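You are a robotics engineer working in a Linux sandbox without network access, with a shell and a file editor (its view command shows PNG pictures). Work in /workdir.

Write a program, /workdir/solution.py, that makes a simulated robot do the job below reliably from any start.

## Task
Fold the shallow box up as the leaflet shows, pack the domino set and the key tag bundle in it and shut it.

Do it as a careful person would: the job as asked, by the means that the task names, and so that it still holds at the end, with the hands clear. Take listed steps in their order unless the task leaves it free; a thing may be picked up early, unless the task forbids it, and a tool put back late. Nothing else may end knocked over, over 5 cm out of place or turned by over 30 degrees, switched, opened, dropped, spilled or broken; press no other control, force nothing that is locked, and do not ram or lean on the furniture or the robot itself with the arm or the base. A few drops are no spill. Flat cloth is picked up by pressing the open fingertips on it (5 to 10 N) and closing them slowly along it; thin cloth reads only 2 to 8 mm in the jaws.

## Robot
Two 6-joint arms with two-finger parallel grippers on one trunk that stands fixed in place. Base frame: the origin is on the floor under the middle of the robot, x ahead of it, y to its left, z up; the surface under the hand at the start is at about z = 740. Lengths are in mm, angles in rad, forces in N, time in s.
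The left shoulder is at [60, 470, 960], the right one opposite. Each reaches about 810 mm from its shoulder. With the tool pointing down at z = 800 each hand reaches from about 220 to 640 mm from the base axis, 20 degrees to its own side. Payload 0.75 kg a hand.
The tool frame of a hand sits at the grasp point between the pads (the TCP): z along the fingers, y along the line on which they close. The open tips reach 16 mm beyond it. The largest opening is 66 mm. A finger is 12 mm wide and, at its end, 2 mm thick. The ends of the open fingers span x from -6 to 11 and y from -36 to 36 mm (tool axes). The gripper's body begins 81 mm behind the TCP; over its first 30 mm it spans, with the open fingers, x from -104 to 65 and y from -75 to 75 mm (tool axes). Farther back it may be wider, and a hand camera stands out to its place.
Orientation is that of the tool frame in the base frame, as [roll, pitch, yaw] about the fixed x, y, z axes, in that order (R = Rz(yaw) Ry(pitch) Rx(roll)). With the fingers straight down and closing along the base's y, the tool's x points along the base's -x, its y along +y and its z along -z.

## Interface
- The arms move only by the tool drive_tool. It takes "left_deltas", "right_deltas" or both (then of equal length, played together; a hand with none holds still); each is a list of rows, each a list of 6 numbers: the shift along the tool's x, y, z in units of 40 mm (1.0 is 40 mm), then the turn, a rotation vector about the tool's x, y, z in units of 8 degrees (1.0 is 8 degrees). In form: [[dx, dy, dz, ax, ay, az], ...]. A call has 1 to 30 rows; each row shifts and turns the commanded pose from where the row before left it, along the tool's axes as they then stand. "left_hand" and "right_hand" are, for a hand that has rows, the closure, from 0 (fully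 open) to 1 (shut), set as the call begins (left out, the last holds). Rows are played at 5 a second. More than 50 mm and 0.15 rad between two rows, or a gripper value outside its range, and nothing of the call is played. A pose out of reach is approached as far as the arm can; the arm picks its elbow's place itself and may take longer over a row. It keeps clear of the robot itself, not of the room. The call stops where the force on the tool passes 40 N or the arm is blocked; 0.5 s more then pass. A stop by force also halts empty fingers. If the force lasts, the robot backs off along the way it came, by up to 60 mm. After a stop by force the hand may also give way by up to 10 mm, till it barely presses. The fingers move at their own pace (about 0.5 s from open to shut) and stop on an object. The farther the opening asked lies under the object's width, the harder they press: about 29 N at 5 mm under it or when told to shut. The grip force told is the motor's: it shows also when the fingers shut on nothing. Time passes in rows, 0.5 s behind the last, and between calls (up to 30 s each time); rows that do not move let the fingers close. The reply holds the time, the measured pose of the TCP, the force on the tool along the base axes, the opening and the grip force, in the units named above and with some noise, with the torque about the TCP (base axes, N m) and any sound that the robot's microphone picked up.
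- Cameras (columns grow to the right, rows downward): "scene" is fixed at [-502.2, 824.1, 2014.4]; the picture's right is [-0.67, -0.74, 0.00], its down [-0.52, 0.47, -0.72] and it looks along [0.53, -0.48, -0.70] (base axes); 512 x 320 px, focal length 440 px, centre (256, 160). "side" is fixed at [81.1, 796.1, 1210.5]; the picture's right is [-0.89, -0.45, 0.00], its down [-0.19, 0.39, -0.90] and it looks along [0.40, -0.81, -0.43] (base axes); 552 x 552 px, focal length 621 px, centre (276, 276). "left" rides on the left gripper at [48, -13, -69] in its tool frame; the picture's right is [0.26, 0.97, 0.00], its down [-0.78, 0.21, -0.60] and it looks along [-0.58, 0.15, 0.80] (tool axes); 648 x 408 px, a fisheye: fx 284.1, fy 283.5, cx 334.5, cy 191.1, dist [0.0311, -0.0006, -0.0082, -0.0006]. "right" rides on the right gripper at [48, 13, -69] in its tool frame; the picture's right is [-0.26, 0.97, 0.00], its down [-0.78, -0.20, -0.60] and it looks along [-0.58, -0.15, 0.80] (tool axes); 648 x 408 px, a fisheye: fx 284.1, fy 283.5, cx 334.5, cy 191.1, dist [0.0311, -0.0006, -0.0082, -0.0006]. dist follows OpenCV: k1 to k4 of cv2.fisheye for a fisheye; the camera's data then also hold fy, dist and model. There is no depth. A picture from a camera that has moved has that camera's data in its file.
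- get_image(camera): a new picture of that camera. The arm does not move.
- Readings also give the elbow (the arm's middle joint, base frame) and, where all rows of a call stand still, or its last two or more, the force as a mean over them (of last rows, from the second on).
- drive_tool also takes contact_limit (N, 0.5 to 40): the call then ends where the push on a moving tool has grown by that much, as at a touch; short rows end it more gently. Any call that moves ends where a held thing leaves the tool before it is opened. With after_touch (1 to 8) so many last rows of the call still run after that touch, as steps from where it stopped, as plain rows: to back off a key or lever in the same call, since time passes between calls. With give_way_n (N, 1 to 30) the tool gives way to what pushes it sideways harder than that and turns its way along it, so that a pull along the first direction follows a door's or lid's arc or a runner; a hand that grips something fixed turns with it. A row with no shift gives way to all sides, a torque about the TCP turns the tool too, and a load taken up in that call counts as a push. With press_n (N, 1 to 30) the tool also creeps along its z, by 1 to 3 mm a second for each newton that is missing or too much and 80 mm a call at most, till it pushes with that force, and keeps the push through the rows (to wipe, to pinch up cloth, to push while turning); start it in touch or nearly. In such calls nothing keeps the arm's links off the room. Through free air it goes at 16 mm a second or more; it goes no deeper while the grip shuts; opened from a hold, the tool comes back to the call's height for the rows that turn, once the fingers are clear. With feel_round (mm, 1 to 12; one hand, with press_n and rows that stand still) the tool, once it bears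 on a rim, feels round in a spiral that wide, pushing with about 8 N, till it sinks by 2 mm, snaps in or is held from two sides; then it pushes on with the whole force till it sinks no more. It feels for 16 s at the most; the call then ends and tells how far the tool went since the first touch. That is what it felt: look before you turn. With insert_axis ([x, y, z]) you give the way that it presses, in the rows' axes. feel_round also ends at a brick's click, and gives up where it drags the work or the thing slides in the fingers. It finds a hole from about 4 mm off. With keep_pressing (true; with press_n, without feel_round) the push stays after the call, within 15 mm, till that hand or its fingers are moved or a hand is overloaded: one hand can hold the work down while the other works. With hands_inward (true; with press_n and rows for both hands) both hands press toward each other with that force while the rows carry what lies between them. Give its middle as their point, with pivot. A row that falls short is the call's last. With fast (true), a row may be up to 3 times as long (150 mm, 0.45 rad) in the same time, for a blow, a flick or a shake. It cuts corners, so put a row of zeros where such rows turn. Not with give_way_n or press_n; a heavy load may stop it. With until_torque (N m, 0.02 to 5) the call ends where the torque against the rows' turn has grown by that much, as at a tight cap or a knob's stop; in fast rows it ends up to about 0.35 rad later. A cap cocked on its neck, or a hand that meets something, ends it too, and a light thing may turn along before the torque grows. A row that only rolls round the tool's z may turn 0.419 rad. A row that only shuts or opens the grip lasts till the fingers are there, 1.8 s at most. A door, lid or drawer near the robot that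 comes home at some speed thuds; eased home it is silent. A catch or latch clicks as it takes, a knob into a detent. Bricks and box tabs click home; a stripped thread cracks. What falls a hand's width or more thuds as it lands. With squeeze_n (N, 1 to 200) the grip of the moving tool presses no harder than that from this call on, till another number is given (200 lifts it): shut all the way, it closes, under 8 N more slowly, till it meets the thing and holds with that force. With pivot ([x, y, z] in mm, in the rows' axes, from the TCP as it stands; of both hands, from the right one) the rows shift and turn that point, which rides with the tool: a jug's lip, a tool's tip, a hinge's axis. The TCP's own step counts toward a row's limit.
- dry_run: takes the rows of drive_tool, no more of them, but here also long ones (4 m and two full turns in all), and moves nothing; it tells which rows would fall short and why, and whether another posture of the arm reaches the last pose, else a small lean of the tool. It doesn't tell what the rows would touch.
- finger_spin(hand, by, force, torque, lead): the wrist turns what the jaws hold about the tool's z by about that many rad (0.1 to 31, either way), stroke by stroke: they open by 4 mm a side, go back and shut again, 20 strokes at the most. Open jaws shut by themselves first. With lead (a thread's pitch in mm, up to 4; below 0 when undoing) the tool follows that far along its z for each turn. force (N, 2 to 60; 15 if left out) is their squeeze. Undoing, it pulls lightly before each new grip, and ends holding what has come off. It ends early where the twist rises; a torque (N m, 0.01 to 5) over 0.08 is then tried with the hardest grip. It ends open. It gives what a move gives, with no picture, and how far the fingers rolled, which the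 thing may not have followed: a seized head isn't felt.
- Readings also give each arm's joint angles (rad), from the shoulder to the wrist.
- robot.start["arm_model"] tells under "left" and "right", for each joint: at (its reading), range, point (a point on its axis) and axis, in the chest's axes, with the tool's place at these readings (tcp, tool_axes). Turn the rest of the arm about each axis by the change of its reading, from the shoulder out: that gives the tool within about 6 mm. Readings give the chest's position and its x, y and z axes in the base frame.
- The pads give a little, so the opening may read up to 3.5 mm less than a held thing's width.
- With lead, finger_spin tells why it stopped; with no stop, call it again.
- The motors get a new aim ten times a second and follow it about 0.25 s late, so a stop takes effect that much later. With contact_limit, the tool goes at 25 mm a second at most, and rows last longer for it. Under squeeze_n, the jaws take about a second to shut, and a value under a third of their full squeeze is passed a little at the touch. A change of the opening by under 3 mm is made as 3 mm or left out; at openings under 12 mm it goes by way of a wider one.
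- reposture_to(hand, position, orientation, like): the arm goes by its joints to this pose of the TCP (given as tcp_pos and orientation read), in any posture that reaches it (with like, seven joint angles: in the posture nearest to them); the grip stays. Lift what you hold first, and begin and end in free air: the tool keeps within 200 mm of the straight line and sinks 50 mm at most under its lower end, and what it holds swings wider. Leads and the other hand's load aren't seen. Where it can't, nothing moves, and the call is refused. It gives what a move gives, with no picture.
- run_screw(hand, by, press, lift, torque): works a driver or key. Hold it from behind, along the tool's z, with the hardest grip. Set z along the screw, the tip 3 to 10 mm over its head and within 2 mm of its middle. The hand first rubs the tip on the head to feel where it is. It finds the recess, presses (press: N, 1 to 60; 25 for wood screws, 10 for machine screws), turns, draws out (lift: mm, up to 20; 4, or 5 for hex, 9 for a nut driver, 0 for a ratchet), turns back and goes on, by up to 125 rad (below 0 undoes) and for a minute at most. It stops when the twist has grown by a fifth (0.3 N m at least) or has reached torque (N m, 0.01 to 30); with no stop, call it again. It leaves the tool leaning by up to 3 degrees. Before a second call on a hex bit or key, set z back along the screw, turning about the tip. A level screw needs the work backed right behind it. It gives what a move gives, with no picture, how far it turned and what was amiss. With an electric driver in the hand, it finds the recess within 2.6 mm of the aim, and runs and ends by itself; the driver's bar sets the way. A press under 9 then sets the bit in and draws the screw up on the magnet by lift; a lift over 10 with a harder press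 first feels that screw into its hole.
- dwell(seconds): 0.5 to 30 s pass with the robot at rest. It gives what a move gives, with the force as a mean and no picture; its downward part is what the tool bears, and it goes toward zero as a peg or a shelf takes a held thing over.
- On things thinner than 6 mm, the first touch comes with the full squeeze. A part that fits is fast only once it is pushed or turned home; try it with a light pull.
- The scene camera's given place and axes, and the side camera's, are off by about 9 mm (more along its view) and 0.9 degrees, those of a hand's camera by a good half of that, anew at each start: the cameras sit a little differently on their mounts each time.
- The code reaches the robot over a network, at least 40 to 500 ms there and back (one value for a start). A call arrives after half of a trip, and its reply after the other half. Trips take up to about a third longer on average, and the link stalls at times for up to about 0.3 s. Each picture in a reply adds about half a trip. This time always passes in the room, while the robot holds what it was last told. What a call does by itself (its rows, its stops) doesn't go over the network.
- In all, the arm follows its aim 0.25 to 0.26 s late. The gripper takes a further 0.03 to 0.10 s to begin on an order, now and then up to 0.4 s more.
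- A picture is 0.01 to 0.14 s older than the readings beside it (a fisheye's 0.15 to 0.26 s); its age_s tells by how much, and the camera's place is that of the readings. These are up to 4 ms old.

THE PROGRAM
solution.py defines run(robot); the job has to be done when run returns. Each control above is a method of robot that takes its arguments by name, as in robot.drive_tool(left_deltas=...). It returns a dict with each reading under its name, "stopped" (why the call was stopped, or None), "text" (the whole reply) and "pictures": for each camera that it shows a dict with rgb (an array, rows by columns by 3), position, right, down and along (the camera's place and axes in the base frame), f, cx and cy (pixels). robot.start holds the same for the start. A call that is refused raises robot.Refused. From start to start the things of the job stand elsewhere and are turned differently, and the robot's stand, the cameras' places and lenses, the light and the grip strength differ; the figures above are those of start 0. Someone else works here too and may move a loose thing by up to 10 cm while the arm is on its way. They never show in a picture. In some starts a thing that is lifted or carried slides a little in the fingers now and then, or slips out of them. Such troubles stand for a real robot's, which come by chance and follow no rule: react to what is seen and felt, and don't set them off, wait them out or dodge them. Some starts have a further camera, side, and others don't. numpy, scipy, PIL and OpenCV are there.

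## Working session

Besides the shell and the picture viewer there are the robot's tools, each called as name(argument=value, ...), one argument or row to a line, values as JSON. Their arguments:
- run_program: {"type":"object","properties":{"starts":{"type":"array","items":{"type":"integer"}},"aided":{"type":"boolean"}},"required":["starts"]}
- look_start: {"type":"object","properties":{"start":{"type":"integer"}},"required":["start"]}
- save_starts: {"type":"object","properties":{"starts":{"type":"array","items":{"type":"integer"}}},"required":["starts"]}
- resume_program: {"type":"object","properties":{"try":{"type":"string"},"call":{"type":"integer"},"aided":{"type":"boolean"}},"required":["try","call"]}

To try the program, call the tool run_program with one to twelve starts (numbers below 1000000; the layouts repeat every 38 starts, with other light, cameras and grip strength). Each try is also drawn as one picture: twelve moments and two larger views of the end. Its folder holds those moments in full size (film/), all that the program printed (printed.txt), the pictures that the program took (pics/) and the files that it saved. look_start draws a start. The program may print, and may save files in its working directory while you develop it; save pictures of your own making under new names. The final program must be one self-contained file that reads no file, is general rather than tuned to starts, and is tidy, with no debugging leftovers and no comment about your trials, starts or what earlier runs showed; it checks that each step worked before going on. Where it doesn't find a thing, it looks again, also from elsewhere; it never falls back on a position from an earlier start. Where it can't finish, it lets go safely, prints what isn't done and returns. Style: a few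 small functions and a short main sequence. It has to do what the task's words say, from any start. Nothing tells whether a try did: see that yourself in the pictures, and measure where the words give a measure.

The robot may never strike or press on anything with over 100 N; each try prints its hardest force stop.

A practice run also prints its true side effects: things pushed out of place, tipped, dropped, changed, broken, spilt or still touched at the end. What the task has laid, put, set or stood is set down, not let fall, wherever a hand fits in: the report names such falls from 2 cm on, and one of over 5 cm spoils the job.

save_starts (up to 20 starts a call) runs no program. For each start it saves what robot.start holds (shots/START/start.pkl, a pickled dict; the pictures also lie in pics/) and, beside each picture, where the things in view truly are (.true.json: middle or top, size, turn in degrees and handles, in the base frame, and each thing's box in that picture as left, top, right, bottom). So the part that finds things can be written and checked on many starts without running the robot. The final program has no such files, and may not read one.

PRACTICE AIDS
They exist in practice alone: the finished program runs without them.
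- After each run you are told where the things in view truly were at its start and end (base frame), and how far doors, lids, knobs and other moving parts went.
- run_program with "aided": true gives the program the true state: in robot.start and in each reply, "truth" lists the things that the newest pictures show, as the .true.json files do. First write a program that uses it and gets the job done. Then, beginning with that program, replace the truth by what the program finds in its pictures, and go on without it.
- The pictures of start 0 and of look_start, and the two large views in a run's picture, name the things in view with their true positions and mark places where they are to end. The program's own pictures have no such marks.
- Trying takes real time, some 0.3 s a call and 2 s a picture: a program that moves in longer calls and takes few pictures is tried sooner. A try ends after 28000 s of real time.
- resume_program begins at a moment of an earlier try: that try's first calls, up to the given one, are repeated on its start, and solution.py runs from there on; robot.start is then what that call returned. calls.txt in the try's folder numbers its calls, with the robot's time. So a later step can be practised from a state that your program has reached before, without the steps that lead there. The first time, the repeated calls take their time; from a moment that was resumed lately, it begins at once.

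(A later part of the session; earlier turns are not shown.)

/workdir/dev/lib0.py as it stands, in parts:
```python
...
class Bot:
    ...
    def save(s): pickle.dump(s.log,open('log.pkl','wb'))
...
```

```bash
cd /workdir; cut -c1-200 runs/004_start0/printed.txt | head -26; python3 - <<'E'
import pickle,numpy as np
from PIL import Image
L=pickle.load(open('runs/004_start0/log.pkl','rb'))
P=[l for l in L if 'pic' in l]
im=Image.new('RGB',(1600,1400))
for i in range(4):
    a=Image.fromarray(P[i]['pic']['rgb']).point(lambda v:255*(v/255)**0.55).crop((76,0,476,350)).resize((800,700),Image.LANCZOS); im.paste(a,(800*(i%2),700*(i//2)))
im.save('v/a.png')
E
```

```text
 11 l p [395.9 232.  902.1] c-m [ 4.1 -2.  -2.1] [ 0.2 -0.3 -0.6] F [-2.2, 1.5, -0.3] w 65.9
 13 l p [401.  149.4 855.4] c-m [-1.   0.6 -5.4] [ 0.3  0.2 -0.1] F [0.0, 0.0, 2.0] w 65.9
 15 l p [418.8  21.8 902. ] c-m [ 1.2 -1.8 -2. ] [ 0.1 -0.  -0.2] F [-2.7, 2.4, -0.1] w 65.9
 17 l p [420.  -47.3 880.6] c-m [ 0.  -2.7 -0.6] [-0.3 -0.2 -0.1] F [-1.5, 2.5, 0.6] w 65.9
 19 l p [417.9  50.1 809.4] c-m [ 2.1 -0.1 10.6] [-0.6 -0.6  0.2] F [2.5, -3.3, -2.5] w 65.9
 21 l p [418.8  79.4 800.1] c-m [ 1.2 20.6 -0.1] [ 10.7 -22.2 -24.7] F [1.4, -1.2, -2.7] w 65.9
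 23 l p [460.  103.2 844.5] c-m [-10.   -3.2   5.5] [ 11.6 -21.4 -24. ] F [-1.4, 2.0, 0.3] w 65.9
 25 l p [636.5 148.3 879.3] c-m [-36.5 -88.3  70.7] [ 12.2 -22.3 -24.6] F [-4.8, 3.1, 0.2] w 65.9
 27 l p [654.5 115.  870. ] c-m [ -34.5 -155.    50. ] [ 12.1 -22.1 -24.3] F [-1.7, 1.0, 0.7] w 65.9
 30 r p [ 397.3 -153.3  902. ] c-m [ 2.7  3.3 -2. ] [-0.2 -0.4  0.1] F [-1.9, -1.9, -0.2] w 65.9
 32 r p [402.2 -99.9 855.4] c-m [-2.2 -0.1 -5.4] [-0.6  0.3  0.1] F [1.0, 0.2, 0.7] w 65.9
 34 r p [419.8 -22.3 901.1] c-m [ 0.2  2.3 -1.1] [-0.2 -0.1 -0. ] F [-1.5, -2.3, 0.0] w 65.9
 36 r p [418.6  47.4 882. ] c-m [ 1.4  2.6 -2. ] [ 0.4 -0.2 -0. ] F [-1.7, -2.5, 0.4] w 65.9
 38 r p [418.5 -50.1 814.2] c-m [1.5 0.1 5.8] [ 0.5 -0.5 -0.2] F [1.5, 2.3, -1.8] w 65.9
 40 r p [418.6 -79.5 801.2] c-m [  1.4 -20.5  -1.2] [-11.9 -23.7  26.1] F [1.0, 1.9, -0.9] w 65.9
 42 r p [ 459.4 -104.3  845.6] c-m [-9.4  4.3  4.4] [-11.8 -21.3  23.9] F [-2.9, -0.8, 0.9] w 65.9
 44 r p [ 381.8 -195.7  761.3] c-m [ 68.2 -34.3   8.7] [-12.6 -21.3  24.1] F [-0.1, -0.5, 0.6] w 0.0
 45 r p [ 380.1 -193.9  757. ] c-m [ 69.9 -36.1   8. ] [-12.6 -21.4  24.3] F [0.1, 0.6, 1.5] w 0.0
 46 r p [ 380.3 -194.1  755.5] c-m [ 69.7 -35.9   4.5] [-12.7 -21.4  24.2] F [-3.0, -6.5, 15.7] w 0.0
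 47 r p [ 380.4 -194.2  755.3] c-m [ 69.6 -35.8  -0.3] [-12.9 -21.3  24.2] F [-8.4, -13.3, 28.6] w 0.0
STOP 48 stopped in row 3 (right hand): the force on the tool passed its limit at 46 N (the readings are from after the stop); the commanded pose is now the measured one
 48 r p [ 381.9 -192.3  757.3] c-m [0. 0. 0.] [0. 0. 0.] F [-0.1, 0.2, 0.4] w 0.0
STOP 49 stopped in row 3 (right hand): the force on the tool passed its limit at 44 N (the readings are from after the stop); the commanded pose is now the measured one
 49 r p [ 391.  -196.6  755.7] c-m [0. 0. 0.] [0. 0. 0.] F [-0.6, -2.1, 7.0] w 0.0
STOP 50 stopped in row 3 (right hand): the force on the tool passed its limit at 43 N (the readings are from after the stop); the commanded pose is now the measured one
 50 r p [ 393.8 -196.1  755.6] c-m [0. 0. 0.] [0. 0. 0.] F [-0.9, -1.9, 4.5] w 0.0
```

View /workdir/v/a.png

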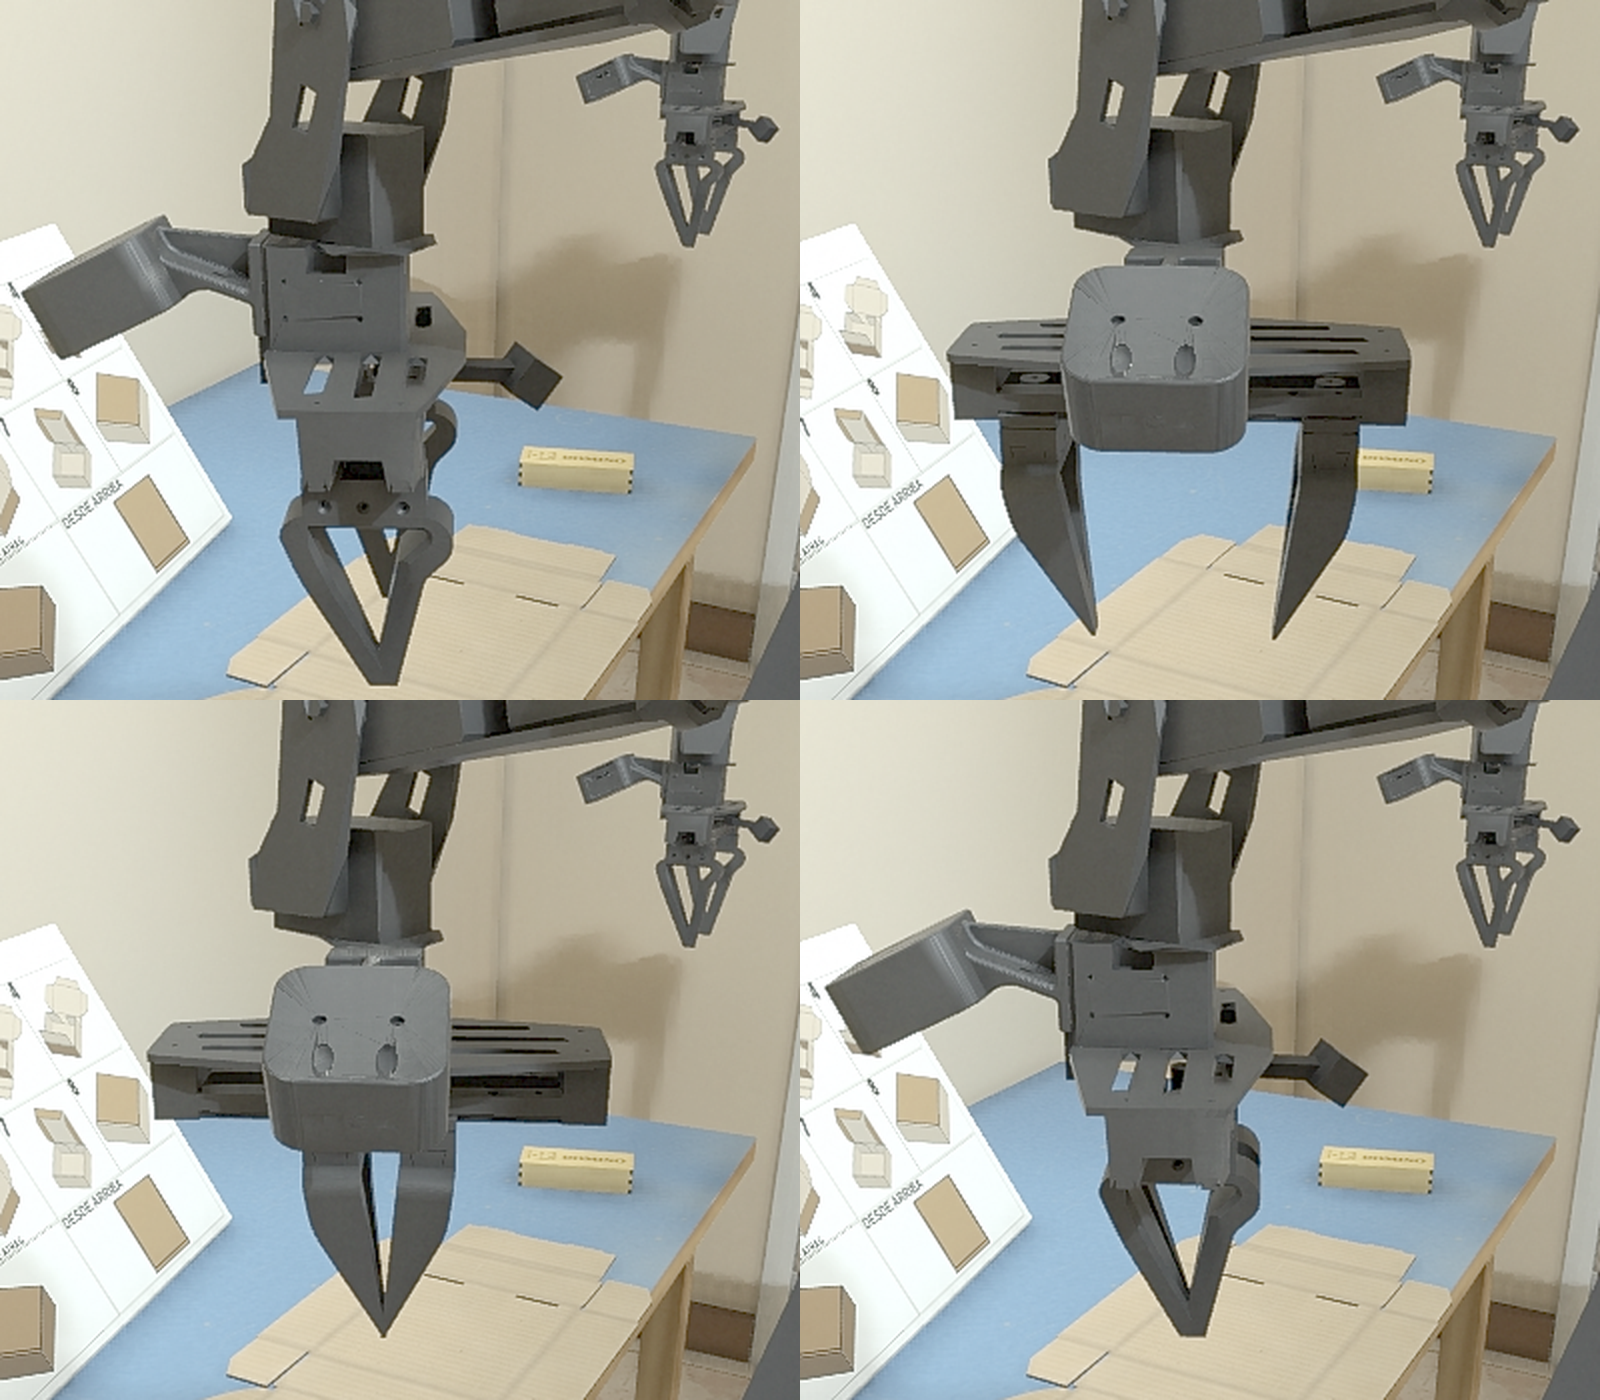

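```bash
cd /workdir; python3 - <<'E'
import pickle,numpy as np
from PIL import Image
L=pickle.load(open('runs/004_start0/log.pkl','rb'))
for n in (19,21,23,25,40):
    r=L[n-1]['r']; print(n,[l for l in r['text'].split('\n') if not l.startswith(('left_','right_','chest','t:'))], r['left_joint angles'],r['right_joint angles'],[k for k in r if not k.startswith(('left_','right_','chest'))])
P=[l for l in L if 'pic' in l]
print([(l['n'],l['cam']) for l in P])
im=Image.new('RGB',(648*3,408*4))
for i,k in enumerate([4,5,6,7,8,9,11,12,13,14,16,18]):
    a=Image.fromarray(P[k]['pic']['rgb']).rotate(180); im.paste(a,(648*(i%3),408*(i//3)))
im.save('v/a.png')
E
```

```text
19 ["left joints allow a turn about the tool's z of: [1.222, -4.887]"] [0.801, 0.588, 0.0, 1.824, 1.712, 0.176, -1.894] [0.44, -0.105, 0.0, 1.892, 0.01, 1.358, 0.442] ['stopped', 'text', 't', "left joints allow a turn about the tool's z of"]
21 ['left hand out of reach, approached as far as the arm can: row 9 (row 9: joint 6 at its end (1 is at the shoulder); short by 5.0 mm and 0.122 rad)', "left joints allow a turn about the tool's z of: [0.0, -6.109]"] [0.749, 0.569, 0.0, 1.902, 1.848, 0.218, -3.039] [0.44, -0.105, 0.0, 1.892, 0.01, 1.358, 0.442] ['stopped', 'text', 't', 'left hand out of reach, approached as far as the arm can', "left joints allow a turn about the tool's z of"]
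23 ["left joints allow a turn about the tool's z of: [4.189, -1.745]"] [0.609, 0.559, 0.0, 1.618, 0.668, 0.62, 1.183] [0.44, -0.105, 0.0, 1.892, 0.01, 1.358, 0.442] ['stopped', 'text', 't', "left joints allow a turn about the tool's z of"]
25 ["left joints allow a turn about the tool's z of: [4.014, -2.094]"] [0.478, 0.897, 0.0, 0.824, 0.122, 0.944, 0.977] [0.44, -0.106, 0.0, 1.892, 0.01, 1.358, 0.442] ['stopped', 'text', 't', "left joints allow a turn about the tool's z of"]
40 ['right hand out of reach, approached as far as the arm can: row 9 (row 9: joint 6 at its end (1 is at the shoulder); short by 5.0 mm and 0.122 rad)', "right joints allow a turn about the tool's z of: [6.109, 0.0]"] [0.159, -0.169, 0.0, 2.009, 0.332, 1.585, 0.545] [0.747, 0.567, 0.0, 1.906, 1.859, 0.227, -3.011] ['stopped', 'text', 't', 'right hand out of reach, approached as far as the arm can', "right joints allow a turn about the tool's z of"]
[(2, 'side'), (4, 'side'), (6, 'side'), (8, 'side'), (9, 'left'), (11, 'left'), (13, 'left'), (15, 'left'), (17, 'left'), (19, 'left'), (21, 'left'), (23, 'left'), (25, 'left'), (27, 'left'), (30, 'right'), (32, 'right'), (34, 'right'), (36, 'right'), (38, 'right'), (40, 'right'), (42, 'right')]
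```

View /workdir/v/a.png

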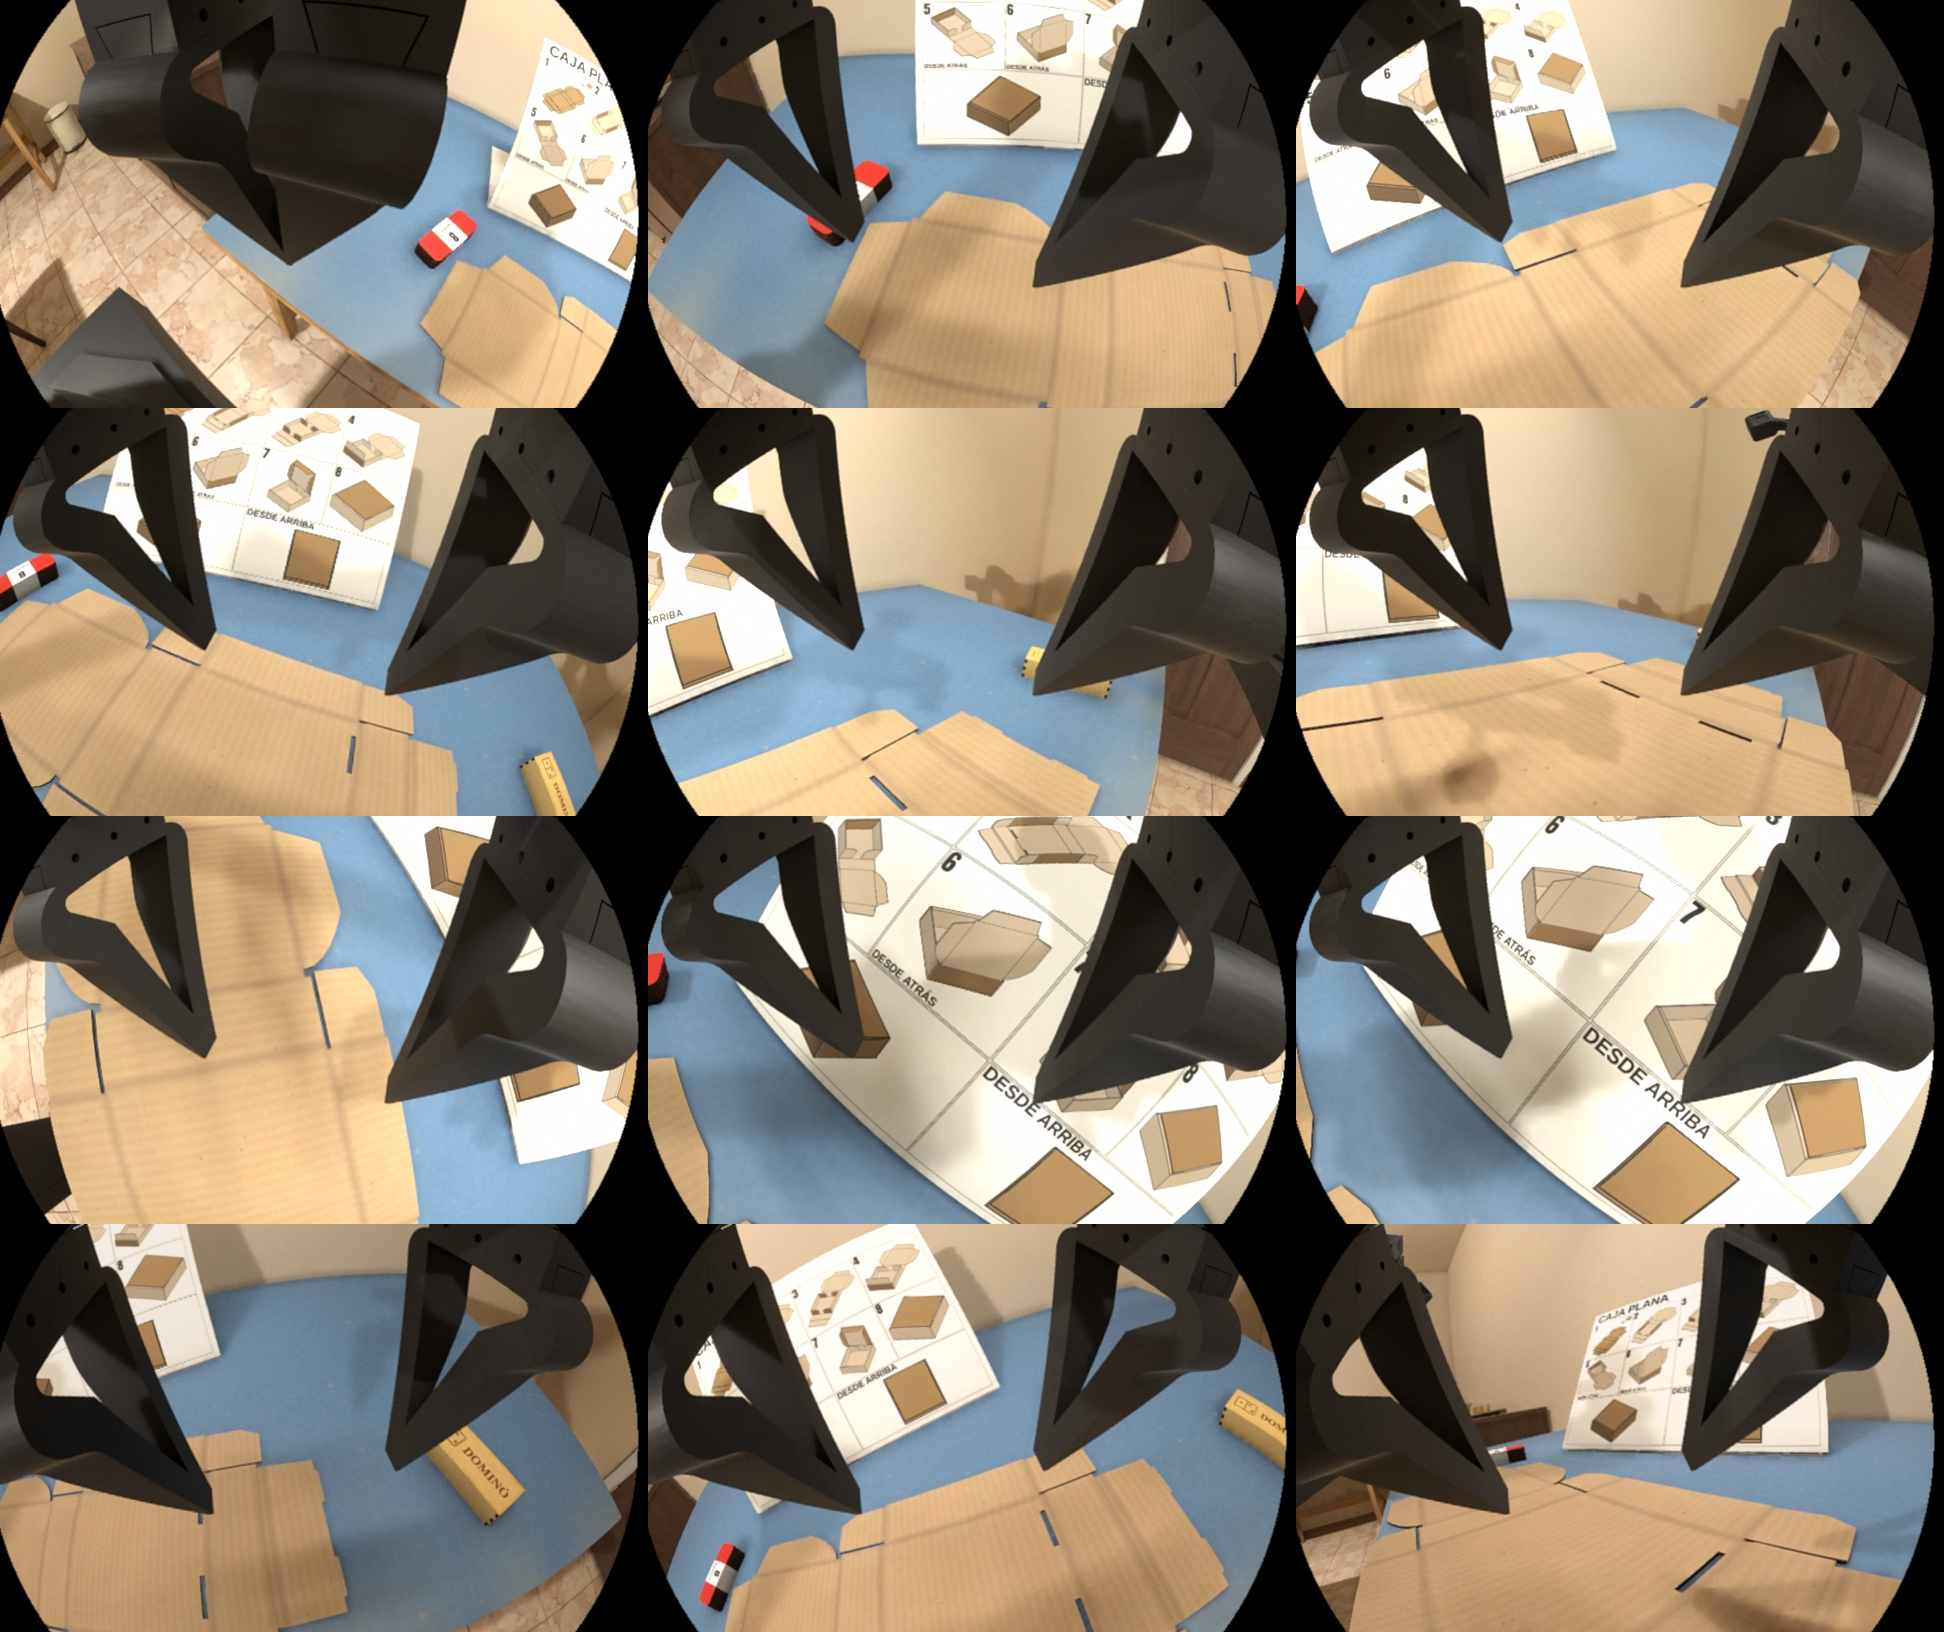

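```bash
cd /workdir; cat > tools/geom.py <<'E'
import json,glob,pickle,numpy as np,collections
def truth(s):
    th={}
    for f in glob.glob(f'shots/{s}/pics/*.true.json'):
        for t in json.load(open(f))['things']: th[t['name'].replace('shallow box ','')]=t
    return th
if __name__=='__main__':
  acc=collections.defaultdict(list)
  for s in range(38):
    th=truth(s); c=np.array(th['shallow box']['centre'])
    if 'lid' not in th or 'inner wall' not in th: continue
    v=np.array(th['lid']['centre'])-th['inner wall']['centre']; v/=np.linalg.norm(v); u=np.array([v[1],-v[0],0]); M=np.array([u,v,[0,0,1]])
    for n,t in th.items():
        if 'moves' in t:
            acc[n].append(np.r_[(M@(t['pivot']-c))[:2],(M@(t['centre']-c))[:2],(M@(t.get('handles',[c])[0]-c))[:2],(M@t['axis'])[:2]])
    acc['inside'].append(np.r_[(M@(th['inside']['top']-c))[:2]]) if 'inside' in th else 0
  for n in sorted(acc): print(n.ljust(18),len(acc[n]),np.mean(acc[n],0).round(1),np.std(acc[n],0).max().round(2))
E
python3 tools/geom.py
cat > dev/cam.py <<'E'
import numpy as np, cv2
from scipy.spatial.transform import Rotation as Rot
def campose(p): return np.array(p['position'],float),np.array([p['right'],p['down'],p['along']]).T
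def proj(p,X):
    "X in camera axes"
    X=np.asarray(X,float)
    if 'dist' in p:
        r=np.hypot(X[...,0],X[...,1])+1e-9; t=np.arctan2(r,X[...,2]); k=p['dist']; t2=t*t
        s=t*(1+t2*(k[0]+t2*(k[1]+t2*(k[2]+t2*k[3]))))/r
    else: s=1/X[...,2]
    return np.stack([p['f']*X[...,0]*s+p['cx'],p.get('fy',p['f'])*X[...,1]*s+p['cy']],-1)
def rect(p,pose,c,yaw,z=743,lim=(-150,150,-210,350),k=3):
    u,v=np.meshgrid(np.arange(lim[0],lim[1],1/k),np.arange(lim[2],lim[3],1/k),indexing='ij')
    a=np.radians(yaw); X=np.stack([c[0]+u*np.cos(a)-v*np.sin(a),c[1]+u*np.sin(a)+v*np.cos(a),u*0+z],-1)
    q=proj(p,(X-pose[0])@pose[1]).astype('f4')
    return cv2.remap(p['rgb'],q[...,0],q[...,1],cv2.INTER_CUBIC)
E
python3 - <<'E'
import sys; sys.path.insert(0,'dev')
from cam import *
import pickle
L=pickle.load(open('runs/004_start0/log.pkl','rb'))
P={l['n']:l['pic'] for l in L if 'pic' in l}
o=[rect(P[n],campose(P[n]),(425,19),-1.2,k=1.5) for n in (11,15,23,30,34,42)]
cv2.imwrite('v/a.png',np.vstack([np.hstack(o[i:i+2]) for i in (0,2,4)])[...,::-1])
E
```

```text
back wall          32 [ -0.   81.6   0.  106.8   0.    0.    1.   -0. ] 0.43
front wall         31 [-0.000e+00 -8.160e+01 -1.000e-01 -1.067e+02  0.000e+00  0.000e+00
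 -1.000e+00  0.000e+00] 0.41
inner wall         32 [-1.000e-01 -1.384e+02 -0.000e+00 -1.631e+02 -0.000e+00 -1.797e+02
 -1.000e+00  0.000e+00] 0.51
inside             32 [0.  1.7] 0.49
left back ear      30 [-102.3   78.2 -101.5  106.3  -91.5  127.8    1.    -0. ] 0.43
left front ear     30 [-102.3  -78.1 -101.6 -107.5  -91.4 -130.1   -1.     0. ] 0.41
left lid wing      29 [ -72.   208.4  -91.2  211.5 -105.9  223.1    0.     1. ] 0.49
left side          29 [-7.660e+01 -0.000e+00 -1.017e+02  1.000e-01  0.000e+00  0.000e+00
  0.000e+00  1.000e+00] 0.5
lid                32 [  0.  131.8  -0.  208.2   0.    0.    1.   -0. ] 0.43
lid flap           26 [-0.000e+00  2.846e+02  1.000e-01  3.050e+02  0.000e+00  3.186e+02
  1.000e+00 -0.000e+00] 0.57
right back ear     17 [102.2  78.3 101.5 106.3  97.3 127.7   1.   -0. ] 0.47
right front ear    23 [ 102.2  -78.2  101.5 -107.6   97.2 -130.2   -1.    -0. ] 0.42
right lid wing     22 [ 72.  208.3  91.2 211.6 106.  223.1  -0.   -1. ] 0.48
right side         19 [ 7.640e+01 -1.000e-01  1.017e+02 -1.000e-01  0.000e+00  0.000e+00
 -0.000e+00 -1.000e+00] 0.4
wall top           32 [-1.000e-01 -1.315e+02 -0.000e+00 -1.352e+02  0.000e+00  0.000e+00
 -1.000e+00  0.000e+00] 0.42
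```

View /workdir/v/a.png

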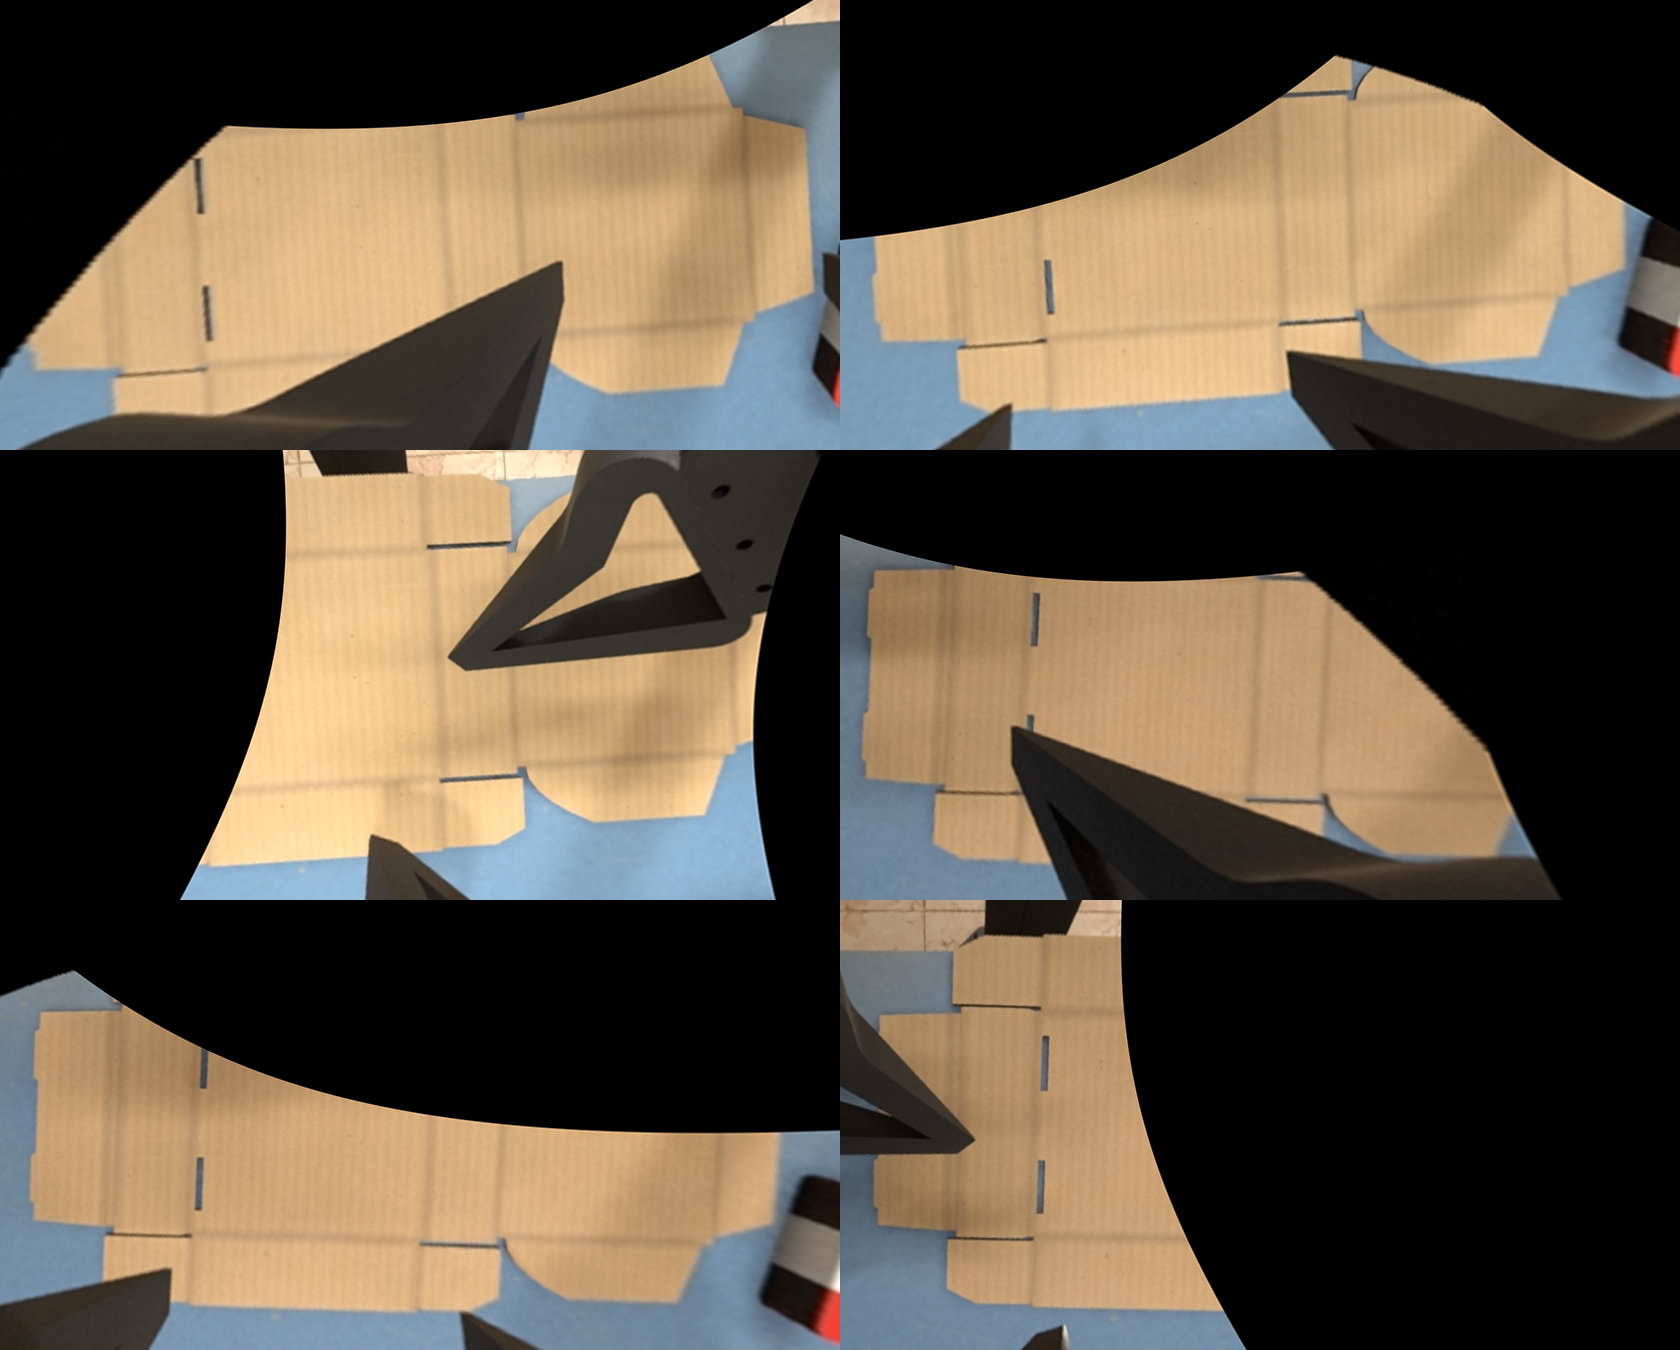

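```bash
cd /workdir; cat > tools/templ.py <<'E'
import sys; sys.path.insert(0,'dev'); sys.path.insert(0,'tools')
from cam import *
import pickle
from scipy.optimize import least_squares
from scipy.ndimage import map_coordinates as mc
from geom import truth
# half outline segments (u>=0), outward normal to the right of direction
H=[((0,-186),(25,-186)),((28,-189),(54,-189)),((58,-186),(70,-186)),((70,-186),(72,-140)),((79,-137),(115,-137)),((115,-137),(125,-118)),((125,-118),(125,-80)),((127,-78),(127,78)),((125,80),(125,116)),((125,116),(115,134.5)),((115,134.5),(82,134.5)),
((90,146),(110,183)),((110,183),(110,262)),((110,262),(74,277)),((68,286),(57,325)),((57,325),(0,325))]
S=np.array([s for s in H]+[((-b[0],b[1]),(-a[0],a[1])) for a,b in H],float)
P=[];N=[]
for a,b in S:
    l=np.linalg.norm(b-a); t=(b-a)/l
    for s in np.arange(2,l-1.9,3): P.append(a+t*s); N.append([t[1],-t[0]])
P=np.array(P);N=np.array(N)
def fit(p,c,yaw):
    pos,R=campose(p); Rb=Rot.from_euler('z',yaw,degrees=True).as_matrix()
    X=np.c_[P,P[:,0]*0+2.7]@Rb.T+[*c[:2],740]; Nn=np.c_[N,N[:,0]*0]@Rb.T
    rgb=p['rgb'].astype('f4'); F=(rgb[...,0]-rgb[...,2])/(rgb.sum(2)+30); V=rgb.max(2)
    x=np.zeros(6)
    def pr(x,X): return proj(p,(X-pos-x[:3])@(Rot.from_rotvec(x[3:]/200).as_matrix()@R))
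    for rng in (30,20,12,8,5,3,3):
        q=pr(x,X); n=pr(x,X+Nn)-q; n/=np.linalg.norm(n,axis=1)[:,None]
        t=np.arange(-rng-3,rng+3.1,.5); s=q[:,None]+n[:,None]*t[:,None]
        f=mc(F,[s[...,1],s[...,0]],order=1); v=mc(V,[s[...,1],s[...,0]],order=1)
        g=(f[:,:-12]-f[:,12:])*(f[:,:-12]>.1)*(f[:,12:]<-.03)*(np.minimum(v[:,:-12],v[:,12:])>70)*(1+(f[:,5:-7]-f[:,7:-5])*10)
        k=g.argmax(1); ok=g.max(1)>0.15; m=q+n*t[6:-6][k][:,None]
        if ok.sum()<30: return None
        r=least_squares(lambda x:np.r_[((pr(x,X[ok])-m[ok])*n[ok]).sum(1),x/20],x,loss='cauchy',f_scale=rng/5); x=r.x
    return x,(pos+x[:3],Rot.from_rotvec(x[3:]/200).as_matrix()@R),ok.sum(),np.median(abs(r.fun))
if __name__=='__main__':
  acc=[]
  L=pickle.load(open('runs/004_start0/log.pkl','rb'))
  for l in L:
    if 'pic' in l and l['cam']!='side' and l['n'] not in(25,27):
        r=fit(l['pic'],(425,19),-1.2)
        if r is None: continue
        pos,R=campose(l['pic']); tcp=np.array(l['r'][l['cam']+'_tcp_pos']); dR=Rot.from_rotvec(r[0][3:]/200).as_matrix()
        print(l['n'],l['cam'],r[0][:3].round(1),np.degrees(r[0][3:]/200).round(1),r[2],round(r[3],2),'tcp err',(r[1][0]+dR@(tcp-pos)-tcp).round(1))
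        if l['n'] in (11,13,15,23,30,34,42,32): acc.append(rect(l['pic'],r[1],(425,19),-1.2,z=742.7,lim=(-140,140,-200,340),k=3.5))
  A=np.array(acc+[a[::-1] for a in acc]).astype('f4'); A[A.max(-1)<75]=np.nan
  im=np.nan_to_num(np.nanmedian(A,0)).astype('u1')[430:].copy()
  for a,b in S: cv2.line(im,(int((a[1]+200)*3.5),int((a[0]+140)*3.5)-430),(int((b[1]+200)*3.5),int((b[0]+140)*3.5)-430),(255,0,0),1)
  cv2.imwrite('v/a.png',im[...,::-1])
E
python3 tools/templ.py 2>/dev/null
```

```text
9 left [ 8.4 -2.5 -4.3] [ 0.2  1.  -2.8] 191 0.37 tcp err [ 8.8 -4.2 -4.9]
11 left [-2.2 -3.  -4.7] [ 0.9 -0.7 -3.3] 152 0.26 tcp err [-0.7 -4.8 -4. ]
13 left [10.  18.  -6.8] [-0.9  0.  -5.5] 168 0.34 tcp err [ 5.9 11.8 -6.2]
15 left [-10.1  -1.   -3.9] [ 1.2 -3.1 -2.8] 206 0.47 tcp err [-7.3 -3.1 -0.3]
17 left [-2.2 -1.2 -1.9] [ 1.6 -1.8 -2.7] 148 0.01 tcp err [-4.2 -2.7 -2. ]
19 left [-17.7 -13.6   0.3] [ 2.7 -2.8 -0.3] 151 0.37 tcp err [-17.2 -13.1  -0.2]
21 left [  3.7 -15.7  -0.4] [ 2.  -2.5 -4.5] 57 0.2 tcp err [ -1.6 -15.4  -2.9]
23 left [-56.9  15.4 -16.6] [ -2.8 -15.9  -5.8] 138 0.3 tcp err [-35.3   8.   -6.7]
30 right [-17.   -5.9 -11. ] [ 1.5 -4.3  3.3] 136 0.38 tcp err [-11.3  -1.4  -7.5]
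32 right [-5.4  2.5  5.9] [-0.4 -1.5  1.3] 217 0.44 tcp err [-5.1  3.5  7.1]
34 right [-10.4 -10.1  -2.5] [ 1.3 -2.6  3.1] 247 0.37 tcp err [-8.2 -5.4  0.6]
36 right [12.3 -5.6 -2.5] [ 1.4 -0.8  3. ] 222 0.27 tcp err [ 9.4 -2.4 -0.2]
38 right [-2.1 -2.1  2.5] [-1.3 -2.4  0.1] 202 0.42 tcp err [-1.6 -2.4  3.1]
40 right [10.7 14.5 24.4] [-3.6 -0.4  2.5] 54 0.16 tcp err [ 7.4 13.4 19.5]
42 right [-17.1  -0.2   0.3] [ 0.1 -5.2  1.4] 127 0.16 tcp err [-9.9  0.6  2.7]
```

View /workdir/v/a.png

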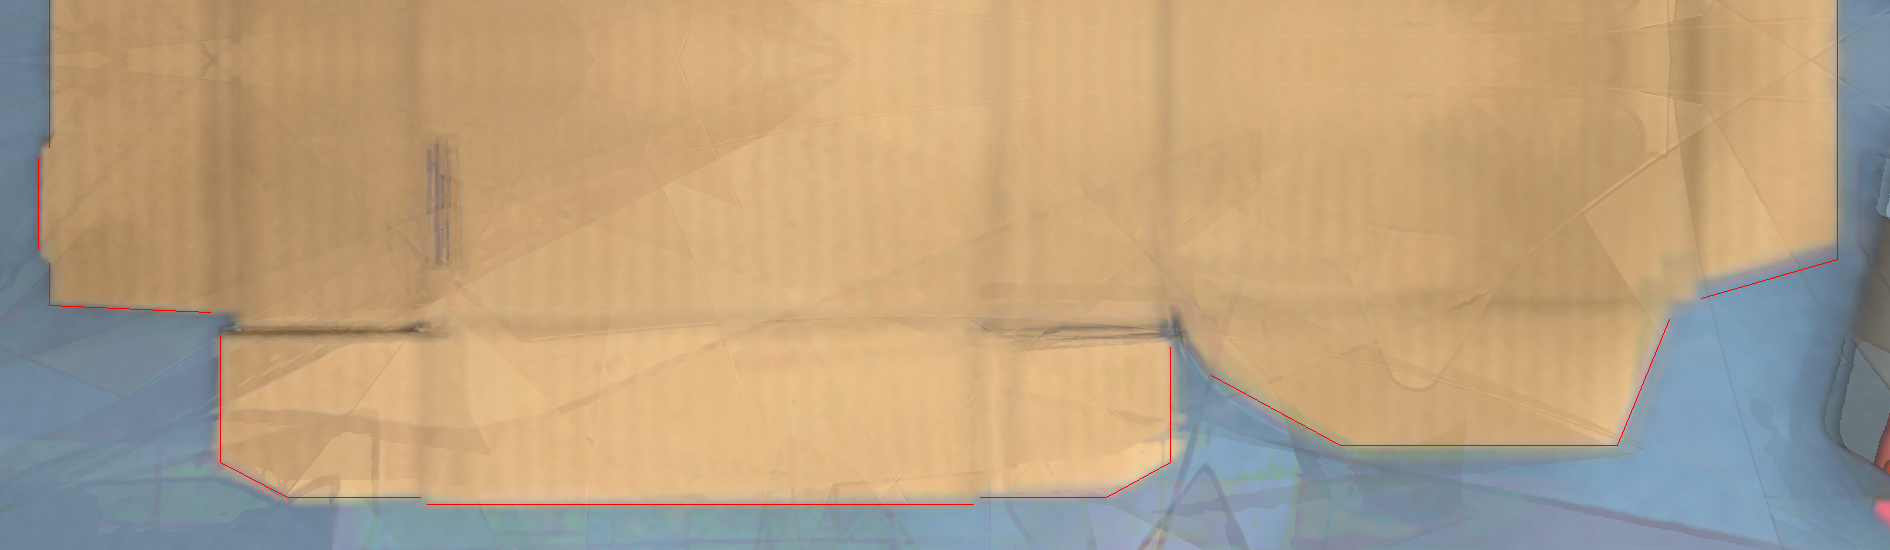

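```bash
cd /workdir; sed -i 's/((68,286),(57,325)),((57,325),(0,325))/((67,286),(53,325)),((53,325),(0,325))/; s/((90,146),(110,183)),((110,183),(110,262)),((110,262),(74,277))/((94,151),(110,182)),((110.5,185),(110.5,261)),((110.5,261),(74,275))/' tools/templ.py; cat > tools/templ2.py <<'E'
import sys; sys.path.insert(0,'tools')
from templ import *
acc=[]
for s in range(38):
    th=truth(s); d=pickle.load(open(f'shots/{s}/start.pkl','rb')); c=th['shallow box']['centre']; yaw=th['shallow box']['yaw']
    for cam in ('side','left','right'):
        r=fit(d['pictures'][cam],c,yaw)
        if r and r[2]>(300 if cam=='side' else 280) and r[3]<.45:
            a=rect(d['pictures'][cam],r[1],c,yaw,z=742.7,lim=(-140,140,-200,340),k=3.5).astype('f4')
            a[a.max(-1)<60]=np.nan; a*=np.array([200,160,110])/np.nanmedian(a[400:600,600:1400],axis=(0,1)); acc+=[a[430:].astype('f2'),a[::-1][430:].astype('f2')]
            print(s,cam,r[2],round(r[3],2),r[0][:3].round(),np.degrees(r[0][3:]/200).round(1)) if cam!='side' else 0
print(len(acc))
A=np.array(acc); im=np.concatenate([np.nan_to_num(np.nanmedian(A[:,i:i+50].astype('f4'),0)) for i in range(0,550,50)]).clip(0,255).astype('u1')
im2=im.copy()
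for v in range(-200,340,10): cv2.line(im2,(int((v+200)*3.5),0),(int((v+200)*3.5),550),(255,0,0) if v%50==0 else (255,255,255),1)
for u in range(0,140,10): cv2.line(im2,(0,int((u+140)*3.5)-430),(2000,int((u+140)*3.5)-430),(255,0,0) if u%50==0 else (255,255,255),1)
im2=(im*.7+im2*.3).astype('u1')
for a,b in S: cv2.line(im,(int((a[1]+200)*3.5),int((a[0]+140)*3.5)-430),(int((b[1]+200)*3.5),int((b[0]+140)*3.5)-430),(255,0,0),1)
cv2.imwrite('v/a.png',np.vstack([im,im2])[...,::-1])
E
python3 tools/templ2.py 2>/dev/null
```

```text
2 right 288 0.34 [ 7. -6. -5.] [-0.9  0.1  3.6]
6 right 341 0.35 [ 2.  4. -6.] [ 0.3 -0.7 -0.8]
14 right 329 0.25 [-4.  2.  1.] [-1.9 -0.6 -1.4]
15 right 287 0.4 [-12.   9.   0.] [ 0.8 -0.2 -4.1]
17 right 327 0.07 [ 0.  1. -7.] [0.2 1.1 0.2]
18 left 354 0.39 [  3.  -7. -15.] [-1.2 -2.1  3.4]
20 left 300 0.43 [  8.   4. -11.] [-0.5 -3.5  1.2]
21 left 361 0.43 [  3.   7. -11.] [-2.3  2.5  1.1]
24 left 370 0.42 [ -2. -11.   3.] [ 3.7 -2.5  0.7]
25 left 325 0.44 [ 2.  1. -8.] [ 0.  -0.4 -0.3]
25 right 334 0.43 [0. 1. 5.] [ 4.   1.8 -1.8]
26 left 346 0.38 [-2. -2. 14.] [-2.   2.6  0.9]
26 right 334 0.13 [-3.  5.  2.] [-0.2  1.7  0.4]
27 right 310 0.05 [0. 0. 2.] [ 0.3 -0.3 -2.4]
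28 right 338 0.35 [-7.  5.  8.] [ 4.3 -1.1  1.6]
31 left 353 0.43 [-1.  0. -4.] [ 1.  -1.2 -1.6]
31 right 360 0.41 [-8. 11. -2.] [-1.2 -2.4 -0.5]
60
```

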